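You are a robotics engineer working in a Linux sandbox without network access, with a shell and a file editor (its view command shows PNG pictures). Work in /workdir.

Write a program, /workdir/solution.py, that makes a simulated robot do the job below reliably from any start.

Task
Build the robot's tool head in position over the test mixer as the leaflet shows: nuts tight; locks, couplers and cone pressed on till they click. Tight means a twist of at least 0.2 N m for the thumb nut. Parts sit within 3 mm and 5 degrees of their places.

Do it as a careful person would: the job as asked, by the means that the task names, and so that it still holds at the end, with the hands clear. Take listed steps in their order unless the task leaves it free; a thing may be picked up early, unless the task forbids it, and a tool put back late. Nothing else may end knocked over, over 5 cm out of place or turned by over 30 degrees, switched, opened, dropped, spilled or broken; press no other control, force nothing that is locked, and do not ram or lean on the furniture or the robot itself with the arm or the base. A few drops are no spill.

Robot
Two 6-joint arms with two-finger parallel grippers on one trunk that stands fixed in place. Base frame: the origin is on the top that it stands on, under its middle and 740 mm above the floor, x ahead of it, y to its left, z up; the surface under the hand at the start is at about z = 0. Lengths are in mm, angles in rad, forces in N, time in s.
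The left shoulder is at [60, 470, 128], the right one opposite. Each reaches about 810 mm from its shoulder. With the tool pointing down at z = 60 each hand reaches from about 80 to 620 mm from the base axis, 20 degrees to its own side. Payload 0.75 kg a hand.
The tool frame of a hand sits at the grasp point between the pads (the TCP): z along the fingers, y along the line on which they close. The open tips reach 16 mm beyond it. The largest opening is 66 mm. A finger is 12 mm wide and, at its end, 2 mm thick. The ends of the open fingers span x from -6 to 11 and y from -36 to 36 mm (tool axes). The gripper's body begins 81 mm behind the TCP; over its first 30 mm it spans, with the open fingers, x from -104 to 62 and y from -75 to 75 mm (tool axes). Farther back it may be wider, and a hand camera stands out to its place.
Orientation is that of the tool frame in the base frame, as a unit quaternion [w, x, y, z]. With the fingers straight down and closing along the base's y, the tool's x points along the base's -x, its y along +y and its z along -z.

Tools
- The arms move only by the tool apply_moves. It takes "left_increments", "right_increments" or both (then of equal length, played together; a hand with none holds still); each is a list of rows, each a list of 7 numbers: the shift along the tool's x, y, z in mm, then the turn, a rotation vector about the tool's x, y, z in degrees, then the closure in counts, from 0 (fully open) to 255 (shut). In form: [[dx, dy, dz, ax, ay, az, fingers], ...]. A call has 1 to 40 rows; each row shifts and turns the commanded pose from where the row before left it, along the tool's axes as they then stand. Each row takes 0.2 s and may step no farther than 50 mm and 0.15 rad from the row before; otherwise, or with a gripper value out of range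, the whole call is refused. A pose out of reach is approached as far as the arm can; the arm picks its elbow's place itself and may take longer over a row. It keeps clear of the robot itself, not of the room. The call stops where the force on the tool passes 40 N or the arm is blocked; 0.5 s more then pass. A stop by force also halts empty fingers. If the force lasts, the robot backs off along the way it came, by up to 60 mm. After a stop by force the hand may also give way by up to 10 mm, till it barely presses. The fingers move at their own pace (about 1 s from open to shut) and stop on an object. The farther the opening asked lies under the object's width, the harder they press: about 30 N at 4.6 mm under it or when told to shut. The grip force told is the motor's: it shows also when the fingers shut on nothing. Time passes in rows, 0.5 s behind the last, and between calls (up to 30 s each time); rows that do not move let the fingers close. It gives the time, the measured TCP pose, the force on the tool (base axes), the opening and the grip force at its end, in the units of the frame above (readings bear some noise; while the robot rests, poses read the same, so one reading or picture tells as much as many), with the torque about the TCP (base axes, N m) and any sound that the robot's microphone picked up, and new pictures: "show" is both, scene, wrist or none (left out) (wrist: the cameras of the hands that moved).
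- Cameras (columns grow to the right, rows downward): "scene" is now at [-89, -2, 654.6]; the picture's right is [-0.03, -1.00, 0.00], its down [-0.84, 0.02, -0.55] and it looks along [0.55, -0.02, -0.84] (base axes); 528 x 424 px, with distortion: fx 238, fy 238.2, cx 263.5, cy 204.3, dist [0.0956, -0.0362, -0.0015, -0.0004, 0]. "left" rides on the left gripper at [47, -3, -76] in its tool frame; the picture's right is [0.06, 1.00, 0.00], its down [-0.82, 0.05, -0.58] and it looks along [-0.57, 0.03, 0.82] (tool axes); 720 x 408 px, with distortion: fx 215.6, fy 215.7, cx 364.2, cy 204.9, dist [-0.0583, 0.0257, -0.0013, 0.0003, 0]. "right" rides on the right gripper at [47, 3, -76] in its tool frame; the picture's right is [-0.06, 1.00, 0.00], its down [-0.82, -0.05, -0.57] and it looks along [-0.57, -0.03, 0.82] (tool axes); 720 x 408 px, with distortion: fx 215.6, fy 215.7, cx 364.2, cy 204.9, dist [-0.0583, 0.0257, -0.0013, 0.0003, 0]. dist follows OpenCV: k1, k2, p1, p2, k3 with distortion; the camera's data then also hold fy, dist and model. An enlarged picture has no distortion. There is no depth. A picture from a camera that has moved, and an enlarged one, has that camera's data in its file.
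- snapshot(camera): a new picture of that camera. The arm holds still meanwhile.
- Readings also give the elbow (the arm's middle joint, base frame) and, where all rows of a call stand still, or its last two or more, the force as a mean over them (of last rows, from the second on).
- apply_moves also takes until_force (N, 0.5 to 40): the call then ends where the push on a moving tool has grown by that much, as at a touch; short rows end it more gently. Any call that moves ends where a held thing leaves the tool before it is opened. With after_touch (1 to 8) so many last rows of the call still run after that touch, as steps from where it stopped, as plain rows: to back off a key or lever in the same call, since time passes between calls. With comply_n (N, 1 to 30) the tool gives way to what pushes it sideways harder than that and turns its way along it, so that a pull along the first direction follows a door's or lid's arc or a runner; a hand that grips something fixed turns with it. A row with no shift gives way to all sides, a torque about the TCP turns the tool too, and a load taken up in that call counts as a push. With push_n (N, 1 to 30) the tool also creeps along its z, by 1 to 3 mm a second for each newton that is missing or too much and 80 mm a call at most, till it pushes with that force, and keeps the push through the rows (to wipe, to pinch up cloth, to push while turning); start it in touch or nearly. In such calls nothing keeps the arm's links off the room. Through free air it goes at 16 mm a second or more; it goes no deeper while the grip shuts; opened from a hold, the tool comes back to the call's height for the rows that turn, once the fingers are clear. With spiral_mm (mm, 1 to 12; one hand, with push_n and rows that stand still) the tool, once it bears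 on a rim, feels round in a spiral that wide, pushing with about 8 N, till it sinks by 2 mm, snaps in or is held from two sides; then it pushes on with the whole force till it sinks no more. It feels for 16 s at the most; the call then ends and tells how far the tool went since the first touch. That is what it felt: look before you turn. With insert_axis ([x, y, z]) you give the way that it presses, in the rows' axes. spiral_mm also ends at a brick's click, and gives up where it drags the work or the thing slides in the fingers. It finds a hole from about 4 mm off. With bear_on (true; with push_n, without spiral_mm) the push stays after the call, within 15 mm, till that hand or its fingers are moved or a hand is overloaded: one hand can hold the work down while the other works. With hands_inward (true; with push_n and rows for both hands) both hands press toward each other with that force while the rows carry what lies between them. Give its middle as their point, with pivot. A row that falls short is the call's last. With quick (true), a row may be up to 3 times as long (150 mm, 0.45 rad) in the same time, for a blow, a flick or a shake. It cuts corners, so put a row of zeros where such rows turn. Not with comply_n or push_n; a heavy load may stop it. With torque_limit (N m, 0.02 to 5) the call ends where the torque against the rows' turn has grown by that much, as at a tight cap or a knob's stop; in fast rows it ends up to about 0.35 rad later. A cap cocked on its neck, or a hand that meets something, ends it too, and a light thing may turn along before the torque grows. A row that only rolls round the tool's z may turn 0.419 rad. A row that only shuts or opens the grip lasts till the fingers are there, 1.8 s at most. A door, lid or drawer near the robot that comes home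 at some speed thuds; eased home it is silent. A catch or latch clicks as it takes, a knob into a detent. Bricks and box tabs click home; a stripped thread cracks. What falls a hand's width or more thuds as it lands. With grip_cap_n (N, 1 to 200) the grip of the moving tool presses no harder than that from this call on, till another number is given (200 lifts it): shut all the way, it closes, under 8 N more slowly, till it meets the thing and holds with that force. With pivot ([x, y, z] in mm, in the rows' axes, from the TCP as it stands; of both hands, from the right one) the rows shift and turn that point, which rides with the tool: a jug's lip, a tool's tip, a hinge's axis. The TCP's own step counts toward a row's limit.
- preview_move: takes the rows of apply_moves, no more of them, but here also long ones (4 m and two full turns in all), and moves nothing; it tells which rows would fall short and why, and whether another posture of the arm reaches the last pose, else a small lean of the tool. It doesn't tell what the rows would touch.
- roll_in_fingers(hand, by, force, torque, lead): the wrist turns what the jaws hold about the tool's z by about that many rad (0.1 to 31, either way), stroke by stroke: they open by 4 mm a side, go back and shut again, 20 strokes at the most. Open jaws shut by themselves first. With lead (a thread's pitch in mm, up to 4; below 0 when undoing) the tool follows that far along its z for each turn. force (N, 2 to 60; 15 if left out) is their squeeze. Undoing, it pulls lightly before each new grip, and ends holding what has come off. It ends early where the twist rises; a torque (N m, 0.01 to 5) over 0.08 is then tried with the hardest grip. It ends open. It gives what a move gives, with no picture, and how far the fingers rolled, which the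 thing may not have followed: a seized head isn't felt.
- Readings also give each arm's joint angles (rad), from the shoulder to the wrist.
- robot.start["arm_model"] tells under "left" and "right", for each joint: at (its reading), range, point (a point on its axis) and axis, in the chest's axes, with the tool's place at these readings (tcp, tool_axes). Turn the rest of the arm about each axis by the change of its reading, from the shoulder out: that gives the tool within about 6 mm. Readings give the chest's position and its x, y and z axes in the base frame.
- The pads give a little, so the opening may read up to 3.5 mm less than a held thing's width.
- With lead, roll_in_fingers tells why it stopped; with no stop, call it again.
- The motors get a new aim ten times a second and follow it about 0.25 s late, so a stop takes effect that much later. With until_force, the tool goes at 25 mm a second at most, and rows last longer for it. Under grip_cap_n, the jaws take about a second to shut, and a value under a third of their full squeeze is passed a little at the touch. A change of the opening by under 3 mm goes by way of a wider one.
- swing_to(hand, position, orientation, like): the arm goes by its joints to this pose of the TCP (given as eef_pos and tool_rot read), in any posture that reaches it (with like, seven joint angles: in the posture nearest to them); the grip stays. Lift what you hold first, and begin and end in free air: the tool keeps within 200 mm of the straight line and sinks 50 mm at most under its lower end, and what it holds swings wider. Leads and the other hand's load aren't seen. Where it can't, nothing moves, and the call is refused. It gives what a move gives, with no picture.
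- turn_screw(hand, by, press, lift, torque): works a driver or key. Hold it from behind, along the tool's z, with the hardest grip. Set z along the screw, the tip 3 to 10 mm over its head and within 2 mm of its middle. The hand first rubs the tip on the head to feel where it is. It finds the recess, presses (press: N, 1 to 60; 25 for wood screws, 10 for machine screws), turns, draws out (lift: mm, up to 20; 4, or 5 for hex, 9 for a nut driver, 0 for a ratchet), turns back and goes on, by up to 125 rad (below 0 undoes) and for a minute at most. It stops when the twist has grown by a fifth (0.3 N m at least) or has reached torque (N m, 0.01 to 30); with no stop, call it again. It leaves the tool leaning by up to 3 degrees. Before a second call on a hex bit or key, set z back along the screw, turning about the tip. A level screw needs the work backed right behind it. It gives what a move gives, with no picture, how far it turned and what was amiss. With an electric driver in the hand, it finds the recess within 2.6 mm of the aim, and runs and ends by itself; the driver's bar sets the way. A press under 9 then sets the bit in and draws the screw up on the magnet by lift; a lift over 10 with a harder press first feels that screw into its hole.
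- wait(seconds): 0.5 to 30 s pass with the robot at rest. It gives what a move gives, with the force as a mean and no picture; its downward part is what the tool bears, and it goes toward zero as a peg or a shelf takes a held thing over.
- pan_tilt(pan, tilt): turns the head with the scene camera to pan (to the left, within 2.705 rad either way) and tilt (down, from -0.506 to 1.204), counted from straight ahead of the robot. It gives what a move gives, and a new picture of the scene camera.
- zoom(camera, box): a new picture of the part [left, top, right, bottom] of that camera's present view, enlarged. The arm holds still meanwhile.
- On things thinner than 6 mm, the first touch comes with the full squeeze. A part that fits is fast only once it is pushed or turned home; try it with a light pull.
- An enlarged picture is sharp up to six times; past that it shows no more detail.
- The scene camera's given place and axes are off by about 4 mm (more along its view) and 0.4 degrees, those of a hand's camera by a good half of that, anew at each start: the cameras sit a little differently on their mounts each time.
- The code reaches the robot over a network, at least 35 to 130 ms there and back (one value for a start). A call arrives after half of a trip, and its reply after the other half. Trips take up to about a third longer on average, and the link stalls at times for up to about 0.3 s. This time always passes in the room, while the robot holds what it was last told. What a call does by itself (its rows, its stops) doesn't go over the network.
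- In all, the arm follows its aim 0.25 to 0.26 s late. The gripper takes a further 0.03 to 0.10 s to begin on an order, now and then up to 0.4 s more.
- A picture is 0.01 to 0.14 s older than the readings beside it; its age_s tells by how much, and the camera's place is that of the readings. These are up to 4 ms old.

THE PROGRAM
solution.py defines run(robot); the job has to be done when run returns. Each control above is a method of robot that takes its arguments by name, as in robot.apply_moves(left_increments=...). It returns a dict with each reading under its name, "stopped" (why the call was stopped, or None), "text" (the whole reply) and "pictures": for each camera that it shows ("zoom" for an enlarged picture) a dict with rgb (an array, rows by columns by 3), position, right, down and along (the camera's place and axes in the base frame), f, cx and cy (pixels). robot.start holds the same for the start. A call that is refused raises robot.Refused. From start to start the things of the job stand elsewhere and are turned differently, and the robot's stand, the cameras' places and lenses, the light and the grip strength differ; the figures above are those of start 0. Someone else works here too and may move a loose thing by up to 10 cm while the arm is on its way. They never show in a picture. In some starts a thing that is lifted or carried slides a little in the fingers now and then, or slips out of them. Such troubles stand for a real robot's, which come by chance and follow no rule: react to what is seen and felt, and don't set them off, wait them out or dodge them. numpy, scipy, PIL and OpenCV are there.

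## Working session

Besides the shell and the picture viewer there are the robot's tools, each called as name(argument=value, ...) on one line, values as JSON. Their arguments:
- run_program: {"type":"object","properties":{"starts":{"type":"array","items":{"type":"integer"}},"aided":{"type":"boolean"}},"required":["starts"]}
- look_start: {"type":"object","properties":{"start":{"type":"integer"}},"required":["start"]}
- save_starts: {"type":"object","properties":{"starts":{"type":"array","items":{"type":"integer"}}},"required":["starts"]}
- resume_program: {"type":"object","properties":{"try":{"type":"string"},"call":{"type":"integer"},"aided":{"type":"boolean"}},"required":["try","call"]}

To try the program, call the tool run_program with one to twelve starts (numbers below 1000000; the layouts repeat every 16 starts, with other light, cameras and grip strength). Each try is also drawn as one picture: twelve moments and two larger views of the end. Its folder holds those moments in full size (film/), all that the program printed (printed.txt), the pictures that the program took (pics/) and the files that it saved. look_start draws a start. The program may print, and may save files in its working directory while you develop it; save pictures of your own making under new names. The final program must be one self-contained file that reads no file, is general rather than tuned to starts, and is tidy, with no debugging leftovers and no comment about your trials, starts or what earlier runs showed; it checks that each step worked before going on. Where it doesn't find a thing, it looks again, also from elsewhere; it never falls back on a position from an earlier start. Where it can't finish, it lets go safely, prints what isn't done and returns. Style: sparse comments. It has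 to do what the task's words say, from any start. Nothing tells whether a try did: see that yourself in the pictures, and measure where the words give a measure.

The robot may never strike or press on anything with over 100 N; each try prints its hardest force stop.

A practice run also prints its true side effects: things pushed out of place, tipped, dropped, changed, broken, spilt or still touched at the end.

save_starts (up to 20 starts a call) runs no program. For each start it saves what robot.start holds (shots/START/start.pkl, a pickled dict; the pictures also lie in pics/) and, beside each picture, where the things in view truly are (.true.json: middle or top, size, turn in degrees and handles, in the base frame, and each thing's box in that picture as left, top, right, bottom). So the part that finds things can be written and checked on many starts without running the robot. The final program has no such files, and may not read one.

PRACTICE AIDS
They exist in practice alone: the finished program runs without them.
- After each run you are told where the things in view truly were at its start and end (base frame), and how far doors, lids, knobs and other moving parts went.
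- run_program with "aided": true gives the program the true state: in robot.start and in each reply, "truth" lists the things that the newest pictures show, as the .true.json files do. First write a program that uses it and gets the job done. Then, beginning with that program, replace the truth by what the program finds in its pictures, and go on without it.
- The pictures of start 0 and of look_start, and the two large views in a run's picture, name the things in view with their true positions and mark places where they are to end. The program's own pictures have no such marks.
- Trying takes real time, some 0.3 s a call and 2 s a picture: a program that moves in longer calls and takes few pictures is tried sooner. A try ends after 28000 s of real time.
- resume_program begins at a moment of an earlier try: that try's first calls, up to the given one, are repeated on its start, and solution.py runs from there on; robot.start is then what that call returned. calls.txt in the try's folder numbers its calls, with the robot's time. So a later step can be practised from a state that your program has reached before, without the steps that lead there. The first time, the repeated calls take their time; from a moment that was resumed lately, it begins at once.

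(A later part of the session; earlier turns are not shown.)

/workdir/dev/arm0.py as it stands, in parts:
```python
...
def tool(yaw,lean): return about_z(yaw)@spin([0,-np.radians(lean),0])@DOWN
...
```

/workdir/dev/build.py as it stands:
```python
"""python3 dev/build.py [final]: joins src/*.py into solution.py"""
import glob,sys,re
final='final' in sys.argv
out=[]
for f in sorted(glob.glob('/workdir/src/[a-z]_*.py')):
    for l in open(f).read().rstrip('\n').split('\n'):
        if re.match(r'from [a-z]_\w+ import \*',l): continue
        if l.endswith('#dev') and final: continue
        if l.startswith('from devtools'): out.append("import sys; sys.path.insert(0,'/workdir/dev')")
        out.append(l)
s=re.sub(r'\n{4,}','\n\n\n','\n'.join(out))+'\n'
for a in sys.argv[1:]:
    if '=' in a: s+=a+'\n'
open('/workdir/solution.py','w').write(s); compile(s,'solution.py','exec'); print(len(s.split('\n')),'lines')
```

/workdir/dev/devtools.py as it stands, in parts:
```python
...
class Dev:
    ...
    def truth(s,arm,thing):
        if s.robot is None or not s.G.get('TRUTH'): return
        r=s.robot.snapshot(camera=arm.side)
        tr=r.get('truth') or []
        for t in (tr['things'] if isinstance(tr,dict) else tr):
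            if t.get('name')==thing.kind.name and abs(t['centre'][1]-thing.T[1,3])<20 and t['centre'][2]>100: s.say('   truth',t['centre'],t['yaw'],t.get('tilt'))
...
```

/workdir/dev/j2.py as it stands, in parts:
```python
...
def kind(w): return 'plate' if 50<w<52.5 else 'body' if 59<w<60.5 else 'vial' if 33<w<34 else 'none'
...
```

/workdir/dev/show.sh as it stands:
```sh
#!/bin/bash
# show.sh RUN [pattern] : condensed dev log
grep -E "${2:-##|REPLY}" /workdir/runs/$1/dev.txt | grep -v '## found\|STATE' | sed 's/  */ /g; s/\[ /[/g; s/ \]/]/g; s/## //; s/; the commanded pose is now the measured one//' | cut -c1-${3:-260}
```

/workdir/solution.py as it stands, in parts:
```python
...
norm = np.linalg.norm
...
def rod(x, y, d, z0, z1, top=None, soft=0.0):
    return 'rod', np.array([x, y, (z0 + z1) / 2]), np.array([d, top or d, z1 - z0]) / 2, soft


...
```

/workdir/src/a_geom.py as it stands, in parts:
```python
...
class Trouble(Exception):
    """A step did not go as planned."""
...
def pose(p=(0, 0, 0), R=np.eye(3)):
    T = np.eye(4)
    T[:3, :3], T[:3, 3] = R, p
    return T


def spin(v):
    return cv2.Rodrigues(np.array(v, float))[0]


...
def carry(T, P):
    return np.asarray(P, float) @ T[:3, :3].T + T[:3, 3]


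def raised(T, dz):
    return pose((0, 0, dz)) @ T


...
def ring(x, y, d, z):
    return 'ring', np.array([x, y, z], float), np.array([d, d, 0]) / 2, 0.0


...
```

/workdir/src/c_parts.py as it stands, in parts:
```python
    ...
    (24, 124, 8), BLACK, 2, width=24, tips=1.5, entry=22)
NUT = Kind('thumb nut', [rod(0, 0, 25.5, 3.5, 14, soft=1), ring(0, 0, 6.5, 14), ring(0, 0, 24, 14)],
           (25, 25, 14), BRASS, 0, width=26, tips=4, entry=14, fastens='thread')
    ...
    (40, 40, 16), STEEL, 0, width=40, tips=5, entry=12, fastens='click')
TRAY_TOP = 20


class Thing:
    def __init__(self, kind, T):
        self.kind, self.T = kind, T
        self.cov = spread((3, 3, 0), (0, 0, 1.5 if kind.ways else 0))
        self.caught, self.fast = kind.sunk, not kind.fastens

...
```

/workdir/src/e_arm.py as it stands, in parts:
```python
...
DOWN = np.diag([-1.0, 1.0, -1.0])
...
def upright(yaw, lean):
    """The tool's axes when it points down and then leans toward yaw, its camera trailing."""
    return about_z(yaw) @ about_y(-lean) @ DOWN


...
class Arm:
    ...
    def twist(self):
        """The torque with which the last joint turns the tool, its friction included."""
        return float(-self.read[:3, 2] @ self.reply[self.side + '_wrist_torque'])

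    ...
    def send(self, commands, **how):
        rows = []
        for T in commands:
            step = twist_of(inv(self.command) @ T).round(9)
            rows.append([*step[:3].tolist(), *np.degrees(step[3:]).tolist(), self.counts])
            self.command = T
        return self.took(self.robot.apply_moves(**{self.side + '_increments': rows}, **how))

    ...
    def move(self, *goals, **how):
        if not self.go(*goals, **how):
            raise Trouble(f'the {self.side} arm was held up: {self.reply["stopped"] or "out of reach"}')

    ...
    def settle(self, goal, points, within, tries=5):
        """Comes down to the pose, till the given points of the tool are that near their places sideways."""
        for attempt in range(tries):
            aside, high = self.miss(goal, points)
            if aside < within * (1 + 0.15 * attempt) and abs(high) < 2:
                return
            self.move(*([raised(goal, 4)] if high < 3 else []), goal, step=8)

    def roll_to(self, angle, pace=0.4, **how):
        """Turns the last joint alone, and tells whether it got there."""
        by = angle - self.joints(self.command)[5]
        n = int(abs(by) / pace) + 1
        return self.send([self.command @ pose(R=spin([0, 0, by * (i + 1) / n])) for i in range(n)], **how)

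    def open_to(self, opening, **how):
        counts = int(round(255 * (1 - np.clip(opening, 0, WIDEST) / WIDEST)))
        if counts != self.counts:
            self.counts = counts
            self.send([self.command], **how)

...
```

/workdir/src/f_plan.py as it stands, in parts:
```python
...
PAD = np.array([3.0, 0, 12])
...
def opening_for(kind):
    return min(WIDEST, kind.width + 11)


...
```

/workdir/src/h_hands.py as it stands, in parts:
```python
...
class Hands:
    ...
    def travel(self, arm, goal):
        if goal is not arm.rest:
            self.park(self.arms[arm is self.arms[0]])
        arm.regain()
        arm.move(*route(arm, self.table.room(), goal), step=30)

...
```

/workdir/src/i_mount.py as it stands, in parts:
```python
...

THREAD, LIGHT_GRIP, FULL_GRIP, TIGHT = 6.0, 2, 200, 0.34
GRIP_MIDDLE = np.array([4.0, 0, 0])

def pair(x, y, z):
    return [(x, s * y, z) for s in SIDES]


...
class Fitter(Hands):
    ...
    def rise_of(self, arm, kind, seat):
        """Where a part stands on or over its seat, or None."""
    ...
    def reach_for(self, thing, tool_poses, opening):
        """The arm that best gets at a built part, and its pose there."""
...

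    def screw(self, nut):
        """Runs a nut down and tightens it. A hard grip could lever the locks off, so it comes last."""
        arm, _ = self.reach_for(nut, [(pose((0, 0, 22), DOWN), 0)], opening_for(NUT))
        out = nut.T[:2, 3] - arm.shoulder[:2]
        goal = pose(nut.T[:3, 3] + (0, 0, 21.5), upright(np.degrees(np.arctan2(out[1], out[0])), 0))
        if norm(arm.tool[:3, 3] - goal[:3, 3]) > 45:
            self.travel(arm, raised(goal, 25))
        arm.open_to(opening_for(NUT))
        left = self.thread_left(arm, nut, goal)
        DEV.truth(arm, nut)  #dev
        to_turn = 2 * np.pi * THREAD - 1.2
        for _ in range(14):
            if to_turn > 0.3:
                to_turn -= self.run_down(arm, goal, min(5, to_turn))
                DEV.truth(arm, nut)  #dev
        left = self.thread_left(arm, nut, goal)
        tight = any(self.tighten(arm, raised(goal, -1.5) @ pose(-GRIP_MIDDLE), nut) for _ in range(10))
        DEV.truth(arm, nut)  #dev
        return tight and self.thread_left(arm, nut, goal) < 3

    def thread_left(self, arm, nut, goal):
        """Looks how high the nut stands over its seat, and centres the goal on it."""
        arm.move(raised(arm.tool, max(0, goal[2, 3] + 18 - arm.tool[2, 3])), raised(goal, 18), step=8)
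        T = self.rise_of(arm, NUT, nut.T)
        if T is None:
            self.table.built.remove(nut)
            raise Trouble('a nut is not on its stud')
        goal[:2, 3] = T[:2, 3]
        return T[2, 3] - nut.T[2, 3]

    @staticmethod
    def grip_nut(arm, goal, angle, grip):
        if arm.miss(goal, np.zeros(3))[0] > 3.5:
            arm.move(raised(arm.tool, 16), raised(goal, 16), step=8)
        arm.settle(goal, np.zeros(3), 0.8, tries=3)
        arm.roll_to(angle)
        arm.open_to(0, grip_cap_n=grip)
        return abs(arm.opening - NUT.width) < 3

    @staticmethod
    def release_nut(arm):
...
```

```bash
cd /workdir && dev/show.sh 025_start2 '##|REPLY' 200 | awk '/truth/{printf " || %s %s %s %s %s", $3,$4,$5,$6,$7; next}{printf "\n%s",$0}' | sed 's/\.0\([], ]\)/\1/g' | cut -c1-170
```

```text
[480] carry thumb nut right 0.73 [375.3 -549.1 0.] [292.3 -147.5 166.] lean 0.00
[489] gripped thumb nut 25.80
[501] lowered thumb nut [0.4 0.2 6.4]
[502] stands [0.1 -0.2 6.4] 0.05
[506] checked thumb nut 0.86 [0.1 -0.6 7.1]
[508] checked thumb nut 0.85 [-0.1 -0.9 8.2] || [290, -149, 179] 63.00 0
[515] REPLY heard: pop, pop
[515] stroke 28.30 26.00 2.30 4.99 0.02 [3.2 5.6 0.3] [-0.1 -1.4 -2.4] || [290, -149, 178] 139.00 0
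[522] REPLY stopped in row 9 (right hand): the held thing left the tool
[522] stroke 26.80 26.40 1.60 2.75 -0.02 [-0.6 -0.5 -0.5] [0.1 0.5 -1.5] || [290, -149, 178] 25.00 0
[528] REPLY stopped in row 13 (right hand): the held thing left the tool
[528] stroke 26.60 26.50 0.70 4.99 -0.02 [0.4 -0.1 0.3] [-0.5 -0.4 -1.7] || [290, -149, 177] 144.00 0
[535] REPLY stopped in row 8 (right hand): the held thing left the tool
[535] stroke 26.70 26.20 9.80 2.23 -0.01 [1.5 0.4 1.8] [-0.1 0.2 -2.4] || [290, -149, 177] 48.00 0
[542] REPLY stopped in row 8 (right hand): the held thing left the tool
[542] stroke 26.70 25.70 6.30 2.35 0.00 [-2.3 -3.7 0.1] [-0.3 0.2 -1.9] || [290, -149, 177] -40.00 0
[548] stroke 26.70 26.40 2.40 4.99 0.06 [-0.3 0.6 0.2] [-0.8 0.2 -2.1] || [290, -149, 176] 56.00 0
[555] REPLY stopped in row 13 (right hand): the held thing left the tool
[555] stroke 26.20 26.50 0.60 4.99 -0.01 [1.1 0.4 -0.2] [-0.2 -0. -1.9] || [289, -149, 175] 146.00 0
[562] stroke 27.40 26.10 1.10 5.00 0.04 [4.4 5.3 2.7] [-0.2 -0.9 -2.] || [289, -149, 174] -130.00 0
[569] stroke 29.80 29.80 2.10 0.00 -0.01 [1.4 4. 1.6] [-1.3 -0.6 -2.5] || [289, -149, 174] -130.00 0
[576] REPLY stopped in row 8 (right hand): the held thing left the tool
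[576] stroke 26.40 26.30 2.30 2.32 -0.02 [0.3 1.9 2.3] [-0.2 0.3 -1.6] || [289, -149, 174] 140.00 0
[582] stroke 26.50 26.40 1.50 1.87 0.04 [-1.7 -1.5 -0.4] [-1.2 0.3 -1.9] || [289, -149, 174] 57.00 0
[587] checked thumb nut 0.85 [0. -0.9 2.7]
[592] twist 25.90 24.60 -0.40 0.03 [-3.3 -3.5 -3.8] [0.1 0.1 -1.7] || [289, -149, 174] 51.00 0
[594] twist 25.90 24.30 -0.28 0.06 [4.3 6.2 0.5] [-0. 0.1 -1.7] || [289, -149, 174] 44.00 0
[596] twist 25.90 25.10 -0.16 0.05 [-3.8 -4.8 -6.2] [-0.2 0.1 -1.6] || [289, -149, 174] 38.00 0
[598] twist 25.90 24.90 -0.04 0.04 [0.1 -2. 0.] [-0.4 0.1 -1.6] || [289, -149, 174] 30.00 0
[600] twist 25.90 25.10 0.08 0.03 [-1.6 -2. -0.6] [-0.5 0.1 -1.6] || [289, -149, 174] 23.00 0
[602] twist 25.90 25.40 0.19 0.04 [0.3 2.8 0.4] [-0.5 0.1 -1.7] || [289, -149, 174] 17.00 0
[604] twist 25.90 25.00 0.31 0.06 [3.8 7.8 6.1] [-0.5 0.3 -1.7] || [289, -149, 174] 10.00 0
[606] twist 25.90 24.90 0.44 0.05 [0.6 1.8 -0.3] [-0.5 0.5 -1.6] || [289, -149, 174] 3.00 0
[608] twist 25.90 25.10 0.55 0.07 [2.9 5.8 0.7] [-0.4 0.5 -1.7] || [290, -149, 174] -4.00 0 || [290, -149, 174] -4.00 0
[616] twist 25.90 25.00 -0.40 0.01 [0. 1.1 9.4] [0.9 0.3 -2.2] || [290, -149, 174] -10.00 0
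[618] twist 25.90 25.00 -0.28 0.03 [-1.2 0.1 6.3] [0.7 0.3 -2.2] || [290, -149, 174] -17.00 0
[620] twist 25.90 24.70 -0.16 0.03 [-0.6 -1. 8.] [0.5 0.4 -2.4] || [290, -149, 174] -24.00 0
[622] twist 25.90 24.80 -0.04 0.05 [0.4 0. 6.4] [0.4 0.4 -2.4] || [290, -149, 174] -30.00 0
[624] twist 25.90 24.70 0.08 0.06 [1.5 0.2 8.5] [0.3 0. -2.3] || [290, -149, 174] -37.00 0
[626] twist 25.90 25.20 0.20 0.02 [-4.9 -5.7 0.7] [0.2 0. -2.5] || [290, -149, 174] -44.00 0
[628] twist 25.90 25.00 0.32 0.05 [-0.4 -0.1 6.2] [0.2 0.1 -2.4] || [290, -149, 174] -51.00 0
[630] twist 25.90 25.30 0.44 0.04 [-1.9 -2.2 5.3] [-0. 0.4 -2.2] || [290, -149, 174] -58.00 0
[632] twist 25.90 25.00 0.55 0.08 [-1.5 0.7 7.4] [-0.1 0.5 -2.3] || [290, -148, 174] -64.00 0 || [290, -148, 174] -64.00 0
[642] twist 26.00 24.60 -0.40 0.05 [-1.5 -2.8 -0.4] [0.7 0.9 -1.7] || [290, -148, 174] -71.00 0
[644] twist 26.00 24.20 -0.28 0.09 [0.2 0.3 0.8] [0.5 0.9 -1.7] || [290, -149, 174] -78.00 0
[646] twist 26.00 25.00 -0.16 0.07 [-0.8 -0.9 -0.2] [0.5 0.8 -1.7] || [290, -149, 174] -85.00 0
[648] twist 26.00 24.80 -0.05 0.06 [-1.8 -0.1 -0.8] [0.4 0.7 -1.8] || [290, -149, 173] -91.00 0
[650] twist 26.00 24.80 0.08 0.06 [-1. 1.1 -0.7] [0.5 0.8 -1.8] || [290, -149, 173] -98.00 0
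[652] twist 26.00 24.80 0.20 0.06 [-4. -3.8 -0.2] [0.6 0.6 -1.6] || [290, -149, 173] -105.00 0
[654] twist 26.00 25.00 0.31 0.04 [1. 5. 2.3] [0.6 0.7 -1.7] || [290, -149, 173] -112.00 0
[656] twist 26.00 25.30 0.43 0.04 [2.5 6.3 5.6] [0.7 0.7 -1.7] || [290, -149, 173] -119.00 0
[658] twist 26.00 24.90 0.56 0.03 [2.2 4. 4.3] [0.5 0.6 -2.1] || [290, -149, 173] -126.00 0 || [290, -149, 173] -126.00 0
[669] twist 25.80 24.70 -0.40 0.04 [-0.2 -0.5 0.5] [0.9 -0.8 -0.7] || [290, -149, 173] -133.00 0
[671] twist 25.80 25.30 -0.28 0.02 [-1.5 -1.7 1.] [0.6 -0.9 -0.8] || [290, -149, 173] -139.00 0
[673] twist 25.80 24.50 -0.16 0.01 [-3.8 -5.8 0.1] [0.4 -0.8 -0.7] || [290, -149, 173] -147.00 0
[675] twist 25.80 24.80 -0.05 0.05 [-4.2 -4.4 -0.3] [0.3 -0.6 -0.7] || [290, -149, 173] -153.00 0
[677] twist 25.80 24.80 0.08 0.07 [-3.3 -4.1 -0.6] [0.1 -0.5 -0.7] || [290, -149, 173] -160.00 0
[679] twist 25.80 25.00 0.19 0.03 [-3.2 -3.5 -0.1] [0.1 -0.5 -1.] || [291, -148, 173] -167.00 0
[681] twist 25.80 24.70 0.31 0.08 [-3.5 -4.2 -0.2] [0. -0.4 -1.] || [291, -148, 173] -174.00 0
[683] twist 25.80 24.90 0.43 0.03 [1. 2.6 5.6] [-0.2 -0.2 -1.] || [291, -148, 173] 179.00 0
[685] twist 25.80 24.70 0.55 0.03 [2.1 4.4 7.2] [-0.3 -0.1 -1.1] || [291, -148, 173] 173.00 0 || [290, -148, 173] 173.00 0
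[695] twist 25.70 24.70 -0.40 0.05 [3.8 4.8 5.7] [1. -0.2 -0.1] || [290, -148, 173] 165.00 0
[697] twist 25.70 24.90 -0.28 0.03 [0.2 0.5 0.6] [0.8 -0.3 -0.1] || [290, -148, 173] 159.00 0
[699] twist 25.70 24.80 -0.17 0.05 [-0.1 -2.6 -0.2] [0.6 -0.2 -0.3] || [290, -148, 173] 152.00 0
[701] twist 25.70 25.00 -0.04 0.03 [3.5 3.5 2.9] [0.4 -0.1 -0.3] || [290, -148, 173] 145.00 0
[703] twist 25.70 25.30 0.07 -0.01 [0.2 1.1 1.1] [0.3 -0.1 -0.3] || [290, -148, 173] 138.00 0
[705] twist 25.70 25.00 0.19 0.07 [2.1 2.3 3.] [0.1 0. -0.3] || [290, -148, 173] 131.00 0
[707] twist 25.70 25.00 0.31 0.05 [-2.4 -3.6 -0.1] [-0. 0.1 -0.3] || [290, -148, 173] 124.00 0
[709] twist 25.70 24.50 0.43 -0.00 [-1.1 0.7 0.4] [0. 0.3 -0.3] || [290, -148, 173] 118.00 0
[711] twist 25.70 24.80 0.55 0.04 [2. 7.4 8.2] [-0.2 0.2 -0.3] || [290, -148, 173] 111.00 0 || [290, -148, 173] 111.00 0
[720] twist 25.70 25.20 -0.40 0.04 [-1.6 -1.2 -0.2] [0.7 -0.8 -1.7] || [290, -148, 173] 104.00 0
[722] twist 25.70 25.00 -0.28 0.03 [-4. -5.3 0.4] [0.5 -1. -1.6] || [290, -148, 173] 97.00 0
[724] twist 25.70 24.80 -0.16 0.09 [-3.9 -3.1 -0.5] [0.3 -0.9 -1.7] || [290, -148, 173] 90.00 0
[726] twist 25.70 25.20 -0.04 0.05 [-3.9 -5.3 -0.9] [0.2 -0.8 -1.7] || [291, -148, 173] 84.00 0
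[728] twist 25.70 25.10 0.08 0.12 [-1.1 1.6 4.1] [-0. -0.6 -1.7] || [291, -148, 173] 77.00 0
[730] twist 25.70 25.30 0.19 0.16 [-1.8 -0.5 -0.3] [-0.2 -0.5 -1.7] || [291, -148, 173] 70.00 0
[732] twist 25.70 25.20 0.31 0.13 [-3.2 -1.7 1.8] [0.1 -0.4 -1.6] || [291, -148, 173] 63.00 0
[734] twist 25.70 25.00 0.42 0.15 [-1.9 2.2 2.7] [0. -0.1 -1.7] || [291, -148, 173] 57.00 0
[736] twist 25.70 25.10 0.54 0.25 [-3. -1.4 0.] [-0.2 0. -1.7] || [291, -148, 173] 50.00 0 || [290, -148, 173] 50.00 0
[746] twist 25.70 24.80 -0.41 0.31 [-0.9 -2.2 -0.7] [0.9 0.2 -0.8] || [290, -148, 173] 45.00 0
[748] twist 26.00 25.30 -0.29 0.22 [1.5 3.5 4.1] [0.7 0.1 -0.8] || [290, -148, 173] 44.00 0
[750] twist 26.00 25.20 -0.17 0.16 [-1.3 -1.8 -0.6] [0.6 0.1 -0.9] || [290, -148, 173] 43.00 0
[752] twist 25.40 24.80 -0.05 0.19 [-4.2 -3.2 -0.3] [0.5 0.2 -0.8] || [290, -148, 173] 43.00 0
[754] twist 25.60 25.40 0.06 0.37 [-2.2 -2.7 -0.1] [0.2 0.4 -0.8] || [290, -148, 173] 41.00 0
[756] twist 25.60 25.00 0.11 0.38 [-4.3 -5.1 0.1] [0. 0.5 -0.7] || [290, -148, 173] 39.00 0 || [290, -148, 173] 39.00 0 || [290, -148, 173] 39.00 0
[763] checked thumb nut 0.87 [-0. -0.7 1.4]
[770] REPLY heard: snap
[770] pressed 1 7 [6.2 3.4 17.5]
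[780] REPLY heard: snap
[780] pressed 1 7 [5.5 -6.9 15.]
[782] carry thumb nut right 0.77 [277.3 -530.1 0.] [291.6 -51.5 166.] lean 0.00
[790] gripped thumb nut 25.60
[801] lowered thumb nut [0.6 -0.1 6.6]
[802] stands [0.3 -0.3 6.7] 0.44
[806] checked thumb nut 0.86 [0.1 -0.6 8.3]
[808] checked thumb nut 0.86 [0.2 -0.5 8.] || [291, -52, 179] -39.00 0
[814] REPLY stopped in row 10 (right hand): the held thing left the tool
[814] stroke 26.40 26.30 1.40 3.11 0.01 [-2.1 -4.8 0.2] [-2. -0.5 -0.5] || [290, -52, 179] -156.00 0
[821] REPLY stopped in row 7 (right hand): the held thing left the tool
[821] stroke 26.70 26.70 1.30 1.92 0.01 [1.6 2.1 2.5] [-0.2 0.8 -5.4] || [289, -53, 178] 118.00 0
[828] REPLY stopped in row 9 (right hand): the held thing left the tool
[828] stroke 27.10 25.80 5.30 2.50 -0.01 [-0.9 -3.6 0.1] [-0.7 -1.1 -1.3] || [289, -53, 178] 24.00 0
[834] REPLY stopped in row 13 (right hand): the held thing left the tool
[834] stroke 27.10 26.30 1.00 5.00 0.02 [-1.8 -4.7 -2.9] [-0.3 -0.5 -1.4] || [289, -53, 177] 121.00 0
[843] REPLY heard: pop
[843] stroke 26.60 25.90 2.50 5.00 0.02 [5.7 10.7 1.4] [0.3 -2.1 0.1] || [289, -53, 177] -154.00 0
[850] REPLY stopped in row 8 (right hand): the held thing left the tool
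[850] stroke 26.90 26.50 2.40 2.28 -0.03 [-1.3 -2.4 -0.6] [-0.4 -0.5 -2.9] || [289, -53, 176] 101.00 0
[857] stroke 26.10 26.20 2.80 4.99 0.04 [5.5 10.6 2.6] [0.2 -0.9 -1.] || [289, -53, 176] 179.00 0
[863] REPLY stopped in row 8 (right hand): the held thing left the tool
[863] stroke 27.00 26.30 1.70 2.30 -0.02 [3.2 5.9 4.2] [-0.1 0.8 -0.8] || [289, -53, 175] 86.00 0
[869] stroke 26.50 26.40 2.20 4.99 0.01 [-4.1 -8.7 -1.] [0.2 -1. -1.2] || [289, -53, 175] -179.00 0
[876] stroke 26.20 27.00 1.50 4.40 0.05 [5.2 12.6 1.1] [-1.5 1.6 0.3] || [289, -53, 174] -41.00 0
[881] checked thumb nut 0.88 [-0.3 -0.7 3.]
[886] twist 25.30 25.50 -0.40 0.08 [3.1 8.4 -0.2] [0.3 -0.3 -1.] || [289, -53, 174] -47.00 0
[888] twist 25.30 24.80 -0.28 0.03 [5.1 13.8 1.2] [0.1 -0.3 -1.] || [289, -53, 174] -54.00 0
[890] twist 25.30 25.40 -0.16 0.09 [-0.6 2.5 -0.7] [0.1 -0.4 -1.] || [289, -53, 174] -61.00 0
[892] twist 25.30 25.40 -0.04 0.06 [3.6 10.9 -0.5] [-0.1 -0.4 -1.] || [289, -53, 174] -68.00 0
[894] twist 25.30 24.70 0.08 0.06 [5.2 15.7 1.3] [-0.1 -0.3 -0.9] || [289, -53, 174] -75.00 0
[896] twist 25.30 24.90 0.20 0.06 [4.3 9.3 -0.3] [-0.1 -0.2 -0.9] || [289, -53, 174] -81.00 0
[898] twist 25.30 24.70 0.31 0.06 [-1.9 -1.9 -1.6] [-0.1 -0.2 -0.8] || [290, -53, 174] -88.00 0
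[900] twist 25.30 24.60 0.44 0.02 [0.2 5. 0.] [0. -0.1 -0.7] || [290, -53, 174] -96.00 0
[902] twist 25.30 24.90 0.55 0.03 [0. 4. 0.3] [-0.1 -0.1 -0.7] || [290, -53, 174] -102.00 0 || [290, -53, 174] -102.00 0
[911] twist 25.30 25.40 -0.40 0.04 [2.3 5.8 -0.5] [0.9 -0.7 -1.] || [290, -53, 174] -109.00 0
[913] twist 25.30 25.30 -0.28 0.09 [-0.1 2.7 -3.1] [0.7 -0.7 -0.9] || [290, -53, 174] -116.00 0
[915] twist 25.30 25.30 -0.16 0.06 [4.8 10.6 0.8] [0.5 -0.8 -0.8] || [290, -53, 174] -123.00 0
[917] twist 25.30 25.20 -0.05 0.03 [-1.4 -0.3 -2.5] [0.3 -0.8 -0.8] || [290, -53, 174] -129.00 0
[919] twist 25.30 24.60 0.08 0.04 [-2.5 -1.7 -4.2] [0.2 -0.7 -0.5] || [290, -53, 174] -136.00 0
[921] twist 25.30 24.80 0.19 -0.01 [-1.3 -1.6 -3.] [0.1 -0.7 -0.4] || [290, -53, 174] -143.00 0
[923] twist 25.30 24.30 0.31 0.10 [-2.7 -3.1 -4.4] [0.3 -0.8 -0.1] || [290, -53, 174] -150.00 0
[925] twist 25.30 25.30 0.44 0.04 [0.2 2.4 -0.5] [0.3 -0.6 -0.1] || [290, -53, 174] -157.00 0
[927] twist 25.30 25.20 0.56 0.06 [-1.1 -0.5 -3.4] [0.3 -0.5 -0.] || [290, -53, 174] -164.00 0 || [290, -52, 174] -164.00 0
[936] twist 25.40 25.20 -0.40 0.02 [6.1 11.3 -0.3] [1.3 -0.3 -0.5] || [290, -53, 174] -170.00 0
[938] twist 25.40 24.70 -0.28 0.05 [4.9 12.6 0.3] [0.9 -0.4 -0.6] || [290, -53, 174] -177.00 0
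[940] twist 25.40 25.00 -0.16 0.05 [0.4 0.2 -2.2] [0.7 -0.4 -0.5] || [290, -53, 174] 176.00 0
[942] twist 25.40 25.20 -0.04 0.04 [5.2 12.4 0.9] [0.4 -0.4 -0.5] || [290, -53, 174] 169.00 0
[944] twist 25.40 24.70 0.07 0.05 [2. 5.3 -0.3] [0.3 -0.3 -0.5] || [290, -53, 174] 163.00 0
[946] twist 25.40 24.90 0.20 0.06 [-3.5 -4.9 -4.9] [0.2 -0.3 -0.1] || [290, -53, 174] 156.00 0
[948] twist 25.40 25.30 0.32 0.03 [2.5 6. 0.] [0.2 -0.3 0.1] || [290, -53, 174] 149.00 0
[950] twist 25.40 25.00 0.43 0.05 [3.5 10.1 -1.4] [0.3 -0.3 0.1] || [290, -53, 174] 142.00 0
[952] twist 25.40 25.20 0.55 0.06 [-2.3 -2.4 -3.3] [0.3 -0.2 0.1] || [290, -53, 174] 135.00 0 || [290, -53, 173] 135.00 0
[962] twist 25.50 25.30 -0.40 0.09 [0.5 2.3 1.1] [1.3 -0.3 -2.] || [290, -53, 173] 129.00 0
[964] twist 25.50 24.80 -0.28 0.06 [-5.5 -7.2 -1.8] [1.1 -0.4 -1.9] || [290, -53, 173] 122.00 0
[966] twist 25.50 24.40 -0.16 0.03 [-6.8 -13. -6.2] [0.8 -0.4 -2.] || [290, -53, 173] 115.00 0
[968] twist 25.50 25.00 -0.05 0.06 [-1.2 -2.4 0.7] [0.7 -0.4 -1.9] || [290, -53, 173] 108.00 0
[970] twist 25.50 25.10 0.08 0.02 [-5.8 -10.7 -3.5] [0.5 -0.2 -1.9] || [290, -53, 173] 101.00 0
[972] twist 25.50 24.70 0.19 0.04 [-0.6 0.8 0.] [0.2 -0.3 -1.9] || [290, -53, 173] 95.00 0
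[974] twist 25.50 24.90 0.31 0.07 [-7. -12.2 -5.] [0.3 -0.2 -1.8] || [290, -53, 173] 88.00 0
[976] twist 25.50 25.20 0.44 0.06 [7.4 14.1 11.3] [0.3 -0.1 -2.] || [290, -53, 173] 81.00 0
[978] twist 25.50 25.00 0.55 0.03 [-0.6 1.1 -0.2] [0.3 0.2 -2.] || [290, -53, 173] 74.00 0 || [290, -53, 173] 74.00 0
[987] twist 25.40 24.80 -0.39 0.06 [-3.3 -7.3 -0.2] [1.3 -0.5 -2.2] || [290, -53, 173] 67.00 0
[989] twist 25.40 25.00 -0.28 0.04 [1.1 1.1 3.4] [1.1 -0.5 -2.2] || [290, -53, 173] 61.00 0
[991] twist 25.40 24.80 -0.16 0.05 [-7.4 -15.1 -2.4] [1. -0.4 -2.2] || [290, -53, 173] 54.00 0
[993] twist 25.40 25.00 -0.04 0.02 [2. 6.1 7.] [0.7 -0.3 -2.3] || [290, -53, 173] 47.00 0
[995] twist 25.40 25.30 0.08 0.07 [-4.6 -7.8 0.4] [0.6 -0.2 -2.4] || [290, -53, 173] 41.00 0
[997] twist 25.40 24.80 0.19 0.03 [-0.2 2.9 4.7] [0.4 -0.2 -2.4] || [290, -53, 173] 34.00 0
[999] twist 25.40 25.20 0.32 0.03 [-5.7 -11.3 -0.4] [0.4 -0. -2.4] || [290, -53, 173] 27.00 0
[1001] twist 25.40 25.00 0.43 0.02 [-0.6 -1.5 3.] [0.4 0. -2.4] || [290, -53, 173] 20.00 0
[1003] twist 25.40 25.00 0.56 0.05 [0.6 3. 6.9] [0.4 0.2 -2.5] || [290, -53, 173] 13.00 0 || [290, -53, 173] 13.00 0
[1011] twist 25.60 25.10 -0.40 0.04 [7.1 13.8 1.] [0.6 0.3 -0.7] || [290, -53, 173] 7.00 0
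[1013] twist 25.60 25.40 -0.28 0.03 [7.5 14. 3.2] [0.4 0.3 -0.8] || [289, -53, 173] 1.00 0
[1015] twist 25.60 25.50 -0.16 0.08 [3. 6.3 -0.2] [0.2 0.3 -0.8] || [289, -53, 173] -6.00 0
[1017] twist 25.60 25.30 -0.04 0.03 [3.8 7.9 -0.2] [0.2 0.1 -0.6] || [289, -53, 173] -13.00 0
[1019] twist 25.60 24.70 0.08 0.04 [5.4 9.6 -0.7] [0.1 0.2 -0.6] || [289, -53, 173] -20.00 0
[1021] twist 25.60 25.10 0.20 0.04 [5.1 9.1 -0.3] [0. 0.2 -0.6] || [289, -53, 173] -26.00 0
[1023] twist 25.60 24.90 0.32 0.04 [2.1 5.3 -0.7] [-0.2 0.2 -0.8] || [289, -53, 173] -33.00 0
[1025] twist 25.60 24.70 0.44 0.07 [2.3 3.3 0.5] [-0.2 0.2 -0.8] || [289, -53, 173] -40.00 0
[1027] twist 25.60 24.90 0.55 0.10 [0. 0.3 -0.5] [-0.2 0.3 -0.8] || [290, -53, 173] -47.00 0 || [290, -53, 173] -47.00 0
[1035] twist 25.80 25.20 -0.40 0.08 [0.1 -2.7 0.9] [1. -1. -2.7] || [290, -52, 173] -51.00 0
[1037] twist 25.40 24.80 -0.28 0.12 [-1.1 -2.5 0.6] [0.8 -0.9 -2.7] || [290, -52, 173] -57.00 0
[1039] twist 25.40 24.40 -0.16 0.16 [-1.3 -1.5 2.5] [0.6 -0.7 -2.8] || [290, -52, 173] -63.00 0
[1041] twist 25.30 25.20 -0.05 0.25 [-4.1 -8.2 0.8] [0.4 -0.7 -2.8] || [290, -52, 173] -68.00 0
[1043] twist 25.30 25.10 0.07 0.34 [-3.9 -7.4 0.4] [0.2 -0.8 -2.7] || [290, -52, 173] -74.00 0
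[1045] twist 25.30 24.90 0.17 0.38 [-5.5 -8.7 0.] [0.1 -0.7 -2.7] || [290, -52, 173] -79.00 0
[1047] twist 25.40 25.00 0.22 0.41 [-2.9 -6.7 1.] [-0.1 -0.8 -2.7] || [290, -52, 173] -81.00 0 || [290, -52, 173] -81.00 0 || [290, -52, 173] -81.00 0
[1054] checked thumb nut 0.87 [-0.2 -0.7 2.1]
[1064] pressed 0 16 [-0.2 -4.2 30.8]
[1072] REPLY heard: snap
[1072] pressed 1 7 [3.9 -4.4 16.3]
```

```bash
cd /workdir && python3 - <<'E'
s=open('src/i_mount.py').read()
i=s.index('    def screw(self, nut):')
s=s[:i]+'''    def screw(self, nut):
        """Runs a nut down and tightens it, in short strokes; tells whether it is tight on its seat."""
        arm, _ = self.reach_for(nut, [(pose((0, 0, 22), DOWN), 0)], opening_for(NUT))
        out = nut.T[:2, 3] - arm.shoulder[:2]
        axes = upright(np.degrees(np.arctan2(out[1], out[0])), 0)
        over = pose(nut.T[:3, 3] + (0, 0, 40), axes)
        if norm(arm.tool[:3, 3] - over[:3, 3]) > 30:
            self.travel(arm, raised(over, 8))
        arm.open_to(opening_for(NUT))
        place = self.sight_nut(arm, nut, over)
        DEV.truth(arm, nut)  #dev
        for _ in range(45):
            centre = pose((*place[:2], nut.T[2, 3] + 21 + 3 * nut.thread / THREAD), axes)
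            if tight := self.stroke(arm, nut, centre):
                break
        DEV.truth(arm, nut)  #dev
        return self.sight_nut(arm, nut, over)[2] - nut.T[2, 3] < 2.5 and tight

    def sight_nut(self, arm, nut, over):
        arm.move(raised(arm.tool, max(0, over[2, 3] - arm.tool[2, 3])), over, step=8)
        T = self.rise_of(arm, NUT, nut.T)
        if T is None:
            self.table.built.remove(nut)
            raise Trouble('a nut is not on its stud')
        return T[:3, 3]

    @staticmethod
    def stroke(arm, nut, centre):
        """One turn of the wrist with the nut in the fingers; tells whether the nut bore the twist."""
        pivot = PAD * [1.3, 0, 0]
        start = centre @ pose(R=spin([0, 0, -STROKE / 2])) @ pose(-pivot)
        arm.settle(start, pivot + pair(0, 10, 0), 1.0, tries=3)
        arm.open_to(0)
        held, borne, first = carry(arm.tool, pivot), 0, arm.q[5]
        while (abs(arm.opening - NUT.width) < 3 and norm(carry(arm.tool, pivot) - held) < 4
               and borne < 2 and (rest := first + STROKE - arm.q[5]) > 0.1):
            before, free = arm.q[5], 2 * np.pi * nut.thread - 1
            if free > 0.2:
                if not arm.roll(min(rest, free), pivot, torque_limit=0.2):
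                    nut.thread = 0
            elif not arm.roll(0.05 if borne else 0.12, pivot):
                break
            nut.thread = max(0, nut.thread - (arm.q[5] - before) / (2 * np.pi))
            borne = borne + 1 if arm.twist > TIGHT else 0
            DEV.say('twist', arm.opening, float(nut.thread), float(arm.q[5]), arm.twist, carry(arm.tool, pivot) - centre[:3, 3])  #dev
        arm.open_to(opening_for(NUT))
        arm.roll(first - arm.q[5], pivot)
        return borne == 2
'''
s=s.replace("THREAD, LIGHT_GRIP, FULL_GRIP, TIGHT = 6.0, 2, 200, 0.34\nGRIP_MIDDLE = np.array([4.0, 0, 0])","STROKE, TIGHT = 1.4, 0.33")
open('src/i_mount.py','w').write(s)
s=open('src/e_arm.py').read()
i=s.index('    def roll_to('); j=s.index('    def open_to(')
s=s[:i]+'''    def roll(self, angle, pivot, **how):
        """Turns the tool about a line along its z, and tells whether it got through."""
        n = int(abs(angle) / 0.14) + 1
        turns = [pose(pivot, spin([0, 0, angle * (i + 1) / n])) @ pose(-pivot) for i in range(n)]
        return self.send([self.command @ turn for turn in turns], **how)

'''+s[j:]
open('src/e_arm.py','w').write(s)
s=open('src/c_parts.py').read()
s=s.replace("[rod(0, 0, 25.5, 3.5, 14, soft=1), ring(0, 0, 6.5, 14), ring(0, 0, 24, 14)]","[rod(0, 0, 26, 3.5, 14, soft=1), ring(0, 0, 6.6, 14), ring(0, 0, 24.4, 14)]")
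s=s.replace("TRAY_TOP = 20\n","TRAY_TOP = 20\nTHREAD = 6.0\n")
s=s.replace("self.caught, self.fast = kind.sunk, not kind.fastens","self.caught, self.fast, self.thread = kind.sunk, not kind.fastens, THREAD")
open('src/c_parts.py','w').write(s)
E
python3 dev/build.py "RESUME='/workdir/runs/022_start2/state_9.pkl'" STOP=10
```

```text
1727 lines
```

resume_program(try="022_start2", call=480)

```text
start 2: the program ran to its end; ended at 1705 s after 570 calls; force stops 0; side effects: none; picture: runs/026_start2/film.png
truly, at the start (base frame, mm): setting vial middle [237.0, 107.0, 31.0], turned -95.0 degrees; carrier plate middle [348.0, 143.0, 43.0], turned -79.0 degrees; gripper finger middle [265.0, -285.0, 35.0], turned -90.0 degrees; gripper finger middle [265.0, -340.0, 35.0], turned -90.0 degrees; gripper body middle [147.0, 141.0, 17.0], turned -78.0 degrees; finger sensor middle [325.0, -285.0, 23.0], turned -90.0 degrees; spacer sleeve middle [385.0, 292.0, 10.0], turned -79.0 degrees; finger sensor middle [325.0, -340.0, 23.0], turned -90.0 degrees; spacer sleeve middle [202.0, 302.0, 10.0], turned -60.0 degrees; flange bar middle [491.0, 106.0, 10.0], turned -53.0 degrees; air coupler middle [265.0, -405.0, 26.0], turned -90.0 degrees; thumb nut middle [272.0, -529.0, 7.0], turned -113.0 degrees; dock lock middle [453.0, -266.0, 9.0], turned -98.0 degrees; air coupler middle [325.0, -405.0, 26.0], turned -90.0 degrees; thumb nut middle [370.0, -549.0, 7.0], turned -57.0 degrees; dock lock middle [377.0, -384.0, 9.0], turned -115.0 degrees
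truly, at the end (base frame, mm): setting vial middle [290.0, -99.0, 47.0], turned -95.0 degrees; carrier plate middle [290.0, -100.0, 137.0], turned -90.0 degrees; gripper body middle [290.0, -100.0, 121.0], turned -90.0 degrees; finger sensor middle [312.0, -121.0, 141.0], turned -60.0 degrees; spacer sleeve middle [290.0, -52.0, 148.0], turned 172.0 degrees; finger sensor middle [311.0, -81.0, 141.0], turned 1.0 degrees; flange bar middle [290.0, -100.0, 168.0], turned -91.0 degrees; air coupler middle [269.0, -120.0, 144.0], turned -14.0 degrees; thumb nut middle [290.0, -52.0, 175.0], turned -9.0 degrees; dock lock middle [290.0, -18.0, 113.0], turned -157.0 degrees; air coupler middle [269.0, -80.0, 144.0], turned -45.0 degrees; thumb nut middle [290.0, -148.0, 173.0], turned 39.0 degrees; dock lock middle [290.0, -182.0, 113.0], turned -39.0 degrees; changer cone middle [382.0, -441.0, 16.0], turned -55.0 degrees; tool head leaflet middle [611.0, -455.0, 133.0], turned -97.0 degrees
```

```bash
cd /workdir && cat runs/026_start2/printed.txt; dev/show.sh 026_start2 '##|REPLY' 200 | sed 's/\.0\([], ]\)/\1/g' | cut -c1-120 | awk '/twist/{n++; if(n%3!=1 && $6<0.12) next} {print}' | head -120
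```

```text
[480] carry thumb nut right 0.73 [375.3 -549.1 0.] [292.3 -147.5 166.] lean 0.00
[490] gripped thumb nut 26.00
[502] lowered thumb nut [0.8 0.8 5.6]
[503] stands [0.3 0.3 5.5] 0.22
[507] checked thumb nut 0.85 [-0.1 -0.2 7.4]
[509] checked thumb nut 0.85 [-0.1 -0.5 7.5]
[512] twist 26.20 5.78 0.75 0.06 [-1.2 0.2 -1.7]
[527] twist 25.90 5.12 0.75 0.07 [-0.2 0.3 -0.8]
[542] twist 25.80 4.46 0.76 0.04 [0.7 0.6 -0.3]
[559] twist 25.90 3.81 0.74 0.01 [1.8 0.9 -1.8]
[580] twist 25.80 3.15 0.74 0.03 [-0. 0.6 -5.7]
[601] REPLY stopped in row 4 (right hand): the torque grew by the amount asked
[601] twist 26.00 0.00 -0.37 0.07 [0.7 1.4 -8.4]
[602] twist 26.90 0.00 -0.30 0.54 [0.3 1.8 -8.3]
[603] twist 27.70 0.00 -0.24 0.64 [-0. 2. -8.2]
[607] checked thumb nut 0.85 [0.2 -0.1 2.7]
[607] TROUBLE the thumb nut is not fast
[618] checked thumb nut 0.86 [-0.2 -0.3 3.4]
[623] twist 25.40 0.00 -0.51 0.07 [0.1 -3.9 -5.4]
[626] twist 25.40 0.00 -0.16 0.00 [-1.2 -3.6 -5.7]
[629] twist 25.40 0.00 0.19 0.05 [-2.9 -2.8 -5.7]
[637] twist 25.60 0.00 -0.40 0.09 [-0.3 -1.5 -1.2]
[640] twist 25.60 0.00 -0.04 0.03 [-1. -1.3 -1.4]
[643] twist 25.60 0.00 0.32 0.03 [-1.6 -0.7 -1.5]
[646] twist 25.60 0.00 0.67 0.04 [-2. -0.3 -1.5]
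[655] twist 26.20 0.00 -0.39 0.07 [-0.3 -0.5 -2.2]
[658] twist 26.20 0.00 -0.04 0.10 [-0.7 -0.6 -2.3]
[661] twist 26.20 0.00 0.32 0.02 [-0.8 -0.6 -2.3]
[664] twist 26.20 0.00 0.68 0.03 [-0.9 -0.2 -2.4]
[671] twist 25.60 0.00 -0.40 0.05 [0.4 -0.4 -0.9]
[674] twist 25.80 0.00 -0.04 0.03 [0.1 -0.3 -1.]
[677] twist 25.80 0.00 0.31 0.04 [-0.3 -0.3 -0.8]
[680] twist 25.80 0.00 0.67 0.01 [-0.1 -0. -1.2]
[688] twist 25.80 0.00 -0.28 0.03 [0.7 0.6 1.6]
[691] twist 25.80 0.00 0.08 0.06 [0.6 0.7 1.6]
[694] twist 25.80 0.00 0.43 0.06 [0.9 0.4 1.3]
[697] twist 25.80 0.00 0.79 0.09 [1.1 0.2 1.5]
[705] twist 26.00 0.00 -0.28 0.06 [0.5 0.6 -2.6]
[708] twist 26.00 0.00 0.08 0.05 [0.5 0.5 -2.4]
[711] twist 26.00 0.00 0.43 0.05 [0.6 0.5 -2.4]
[714] twist 26.00 0.00 0.79 0.08 [0.8 0.3 -2.7]
[723] twist 25.70 0.00 -0.28 0.05 [0.5 -0.1 -3.2]
[726] twist 25.70 0.00 0.08 0.06 [0.3 -0. -3.]
[729] twist 25.70 0.00 0.44 0.06 [0.2 -0.1 -3.3]
[738] twist 25.70 0.00 -0.52 0.07 [0.6 -0.2 -4.3]
[741] twist 25.70 0.00 -0.16 0.08 [0.1 -0.2 -4.3]
[744] twist 25.70 0.00 0.20 0.06 [-0.2 -0.3 -4.1]
[747] twist 25.70 0.00 0.56 0.06 [-0.1 -0.1 -4.3]
[749] twist 25.70 0.00 0.79 0.12 [0.1 0.3 -4.3]
[756] twist 25.90 0.00 -0.51 0.05 [0.9 0.7 -2.3]
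[759] twist 25.90 0.00 -0.16 0.03 [0.5 0.6 -2.5]
[762] twist 25.90 0.00 0.20 0.03 [0.6 0.4 -2.5]
[765] twist 25.90 0.00 0.56 0.03 [0.8 0.3 -2.7]
[774] twist 25.60 0.00 -0.40 0.00 [0.5 0.7 -3.2]
[777] twist 25.60 0.00 -0.04 0.08 [0.2 0.6 -3.5]
[780] twist 25.60 0.00 0.32 0.06 [0.6 0.3 -3.5]
[783] twist 25.60 0.00 0.67 0.03 [0.8 0.5 -3.8]
[792] twist 25.80 0.00 -0.40 0.05 [0.6 0.2 -2.1]
[795] twist 25.80 0.00 -0.04 0.03 [0.4 0.4 -2.4]
[798] twist 25.80 0.00 0.32 0.06 [0.4 0.3 -2.5]
[801] twist 25.80 0.00 0.67 0.08 [0.6 0.3 -2.3]
[802] twist 25.80 0.00 0.79 0.12 [0.6 0.4 -2.5]
[810] twist 25.90 0.00 -0.40 0.06 [0.5 -0.2 -3.9]
[813] twist 25.90 0.00 -0.04 0.04 [0.1 -0.1 -3.9]
[816] twist 25.90 0.00 0.31 0.06 [0.3 -0. -4.1]
[819] twist 25.90 0.00 0.66 0.07 [0.3 -0.1 -4.1]
[828] twist 25.10 0.00 -0.40 0.13 [0.8 0.9 -2.2]
[829] twist 25.10 0.00 -0.29 0.15 [0.8 0.6 -2.1]
[830] twist 25.10 0.00 -0.17 0.17 [0.9 0.8 -2.2]
[831] twist 25.10 0.00 -0.06 0.30 [1. 0.9 -2.3]
[832] twist 25.10 0.00 0.06 0.34 [1. 0.9 -2.5]
[833] twist 25.10 0.00 0.11 0.35 [0.9 0.8 -2.4]
[837] checked thumb nut 0.85 [-0.4 -0.5 1.1]
[837] carry thumb nut right 0.77 [277.3 -530.1 0.] [291.6 -51.5 166.] lean 0.00
[850] gripped thumb nut 25.30
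[863] lowered thumb nut [8.5 -1.8 13.1]
[864] REPLY the right tool went since the first touch: [1.1, 2, -8] / stopped in row 2 (right hand): it sank and bears a
[864] felt thumb nut [9.8 0.6 5.3]
[865] SLID 0.62 [-1.9 0.3 -4.8 0.1 9.6 -0.1]
[865] stands [9.5 0.8 9.3] 5.97
[867] REPLY heard: thud, thud
[869] TROUBLE the thumb nut did not stay on its seat
[877] carry thumb nut left 5.58 [530.9 314.9 -0.] [160. 0. 0.] lean 15.00
[891] gripped thumb nut 25.70
[895] SLID 0.79 [-2. 0.1 -0.4 0. 0.2 0.]
[898] carry thumb nut right 0.90 [158.9 -0.7 0.] [291.6 -51.5 166.] lean 0.00
[910] gripped thumb nut 25.70
[922] lowered thumb nut [0.5 1. 5.3]
[923] stands [0.2 0.9 5.2] 0.37
[927] checked thumb nut 0.81 [0.4 0.2 6.]
[929] checked thumb nut 0.87 [0. -0.2 6.9]
[933] twist 26.10 5.78 0.75 0.03 [-0.7 0.2 -2.1]
[948] twist 25.90 5.12 0.75 0.03 [-0.5 -0.1 5.8]
[966] twist 25.90 4.46 0.74 0.02 [0.5 0.8 2.5]
[983] twist 26.10 3.80 0.75 0.05 [0.9 0.4 0.6]
[999] twist 25.70 3.15 0.75 0.02 [0.4 0.9 0.3]
[1020] twist 25.80 2.48 0.75 0.08 [-0.4 0.6 -1.5]
[1035] twist 25.90 1.82 0.75 0.03 [0.2 1.1 2.7]
[1042] REPLY stopped in row 4 (right hand): the torque grew by the amount asked
[1043] twist 24.60 0.00 -0.34 0.58 [1.1 2.3 -14.6]
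[1044] twist 25.00 0.00 -0.29 0.71 [1.4 2.1 -14.8]
[1048] checked thumb nut 0.87 [-0.1 -0. 2.3]
```

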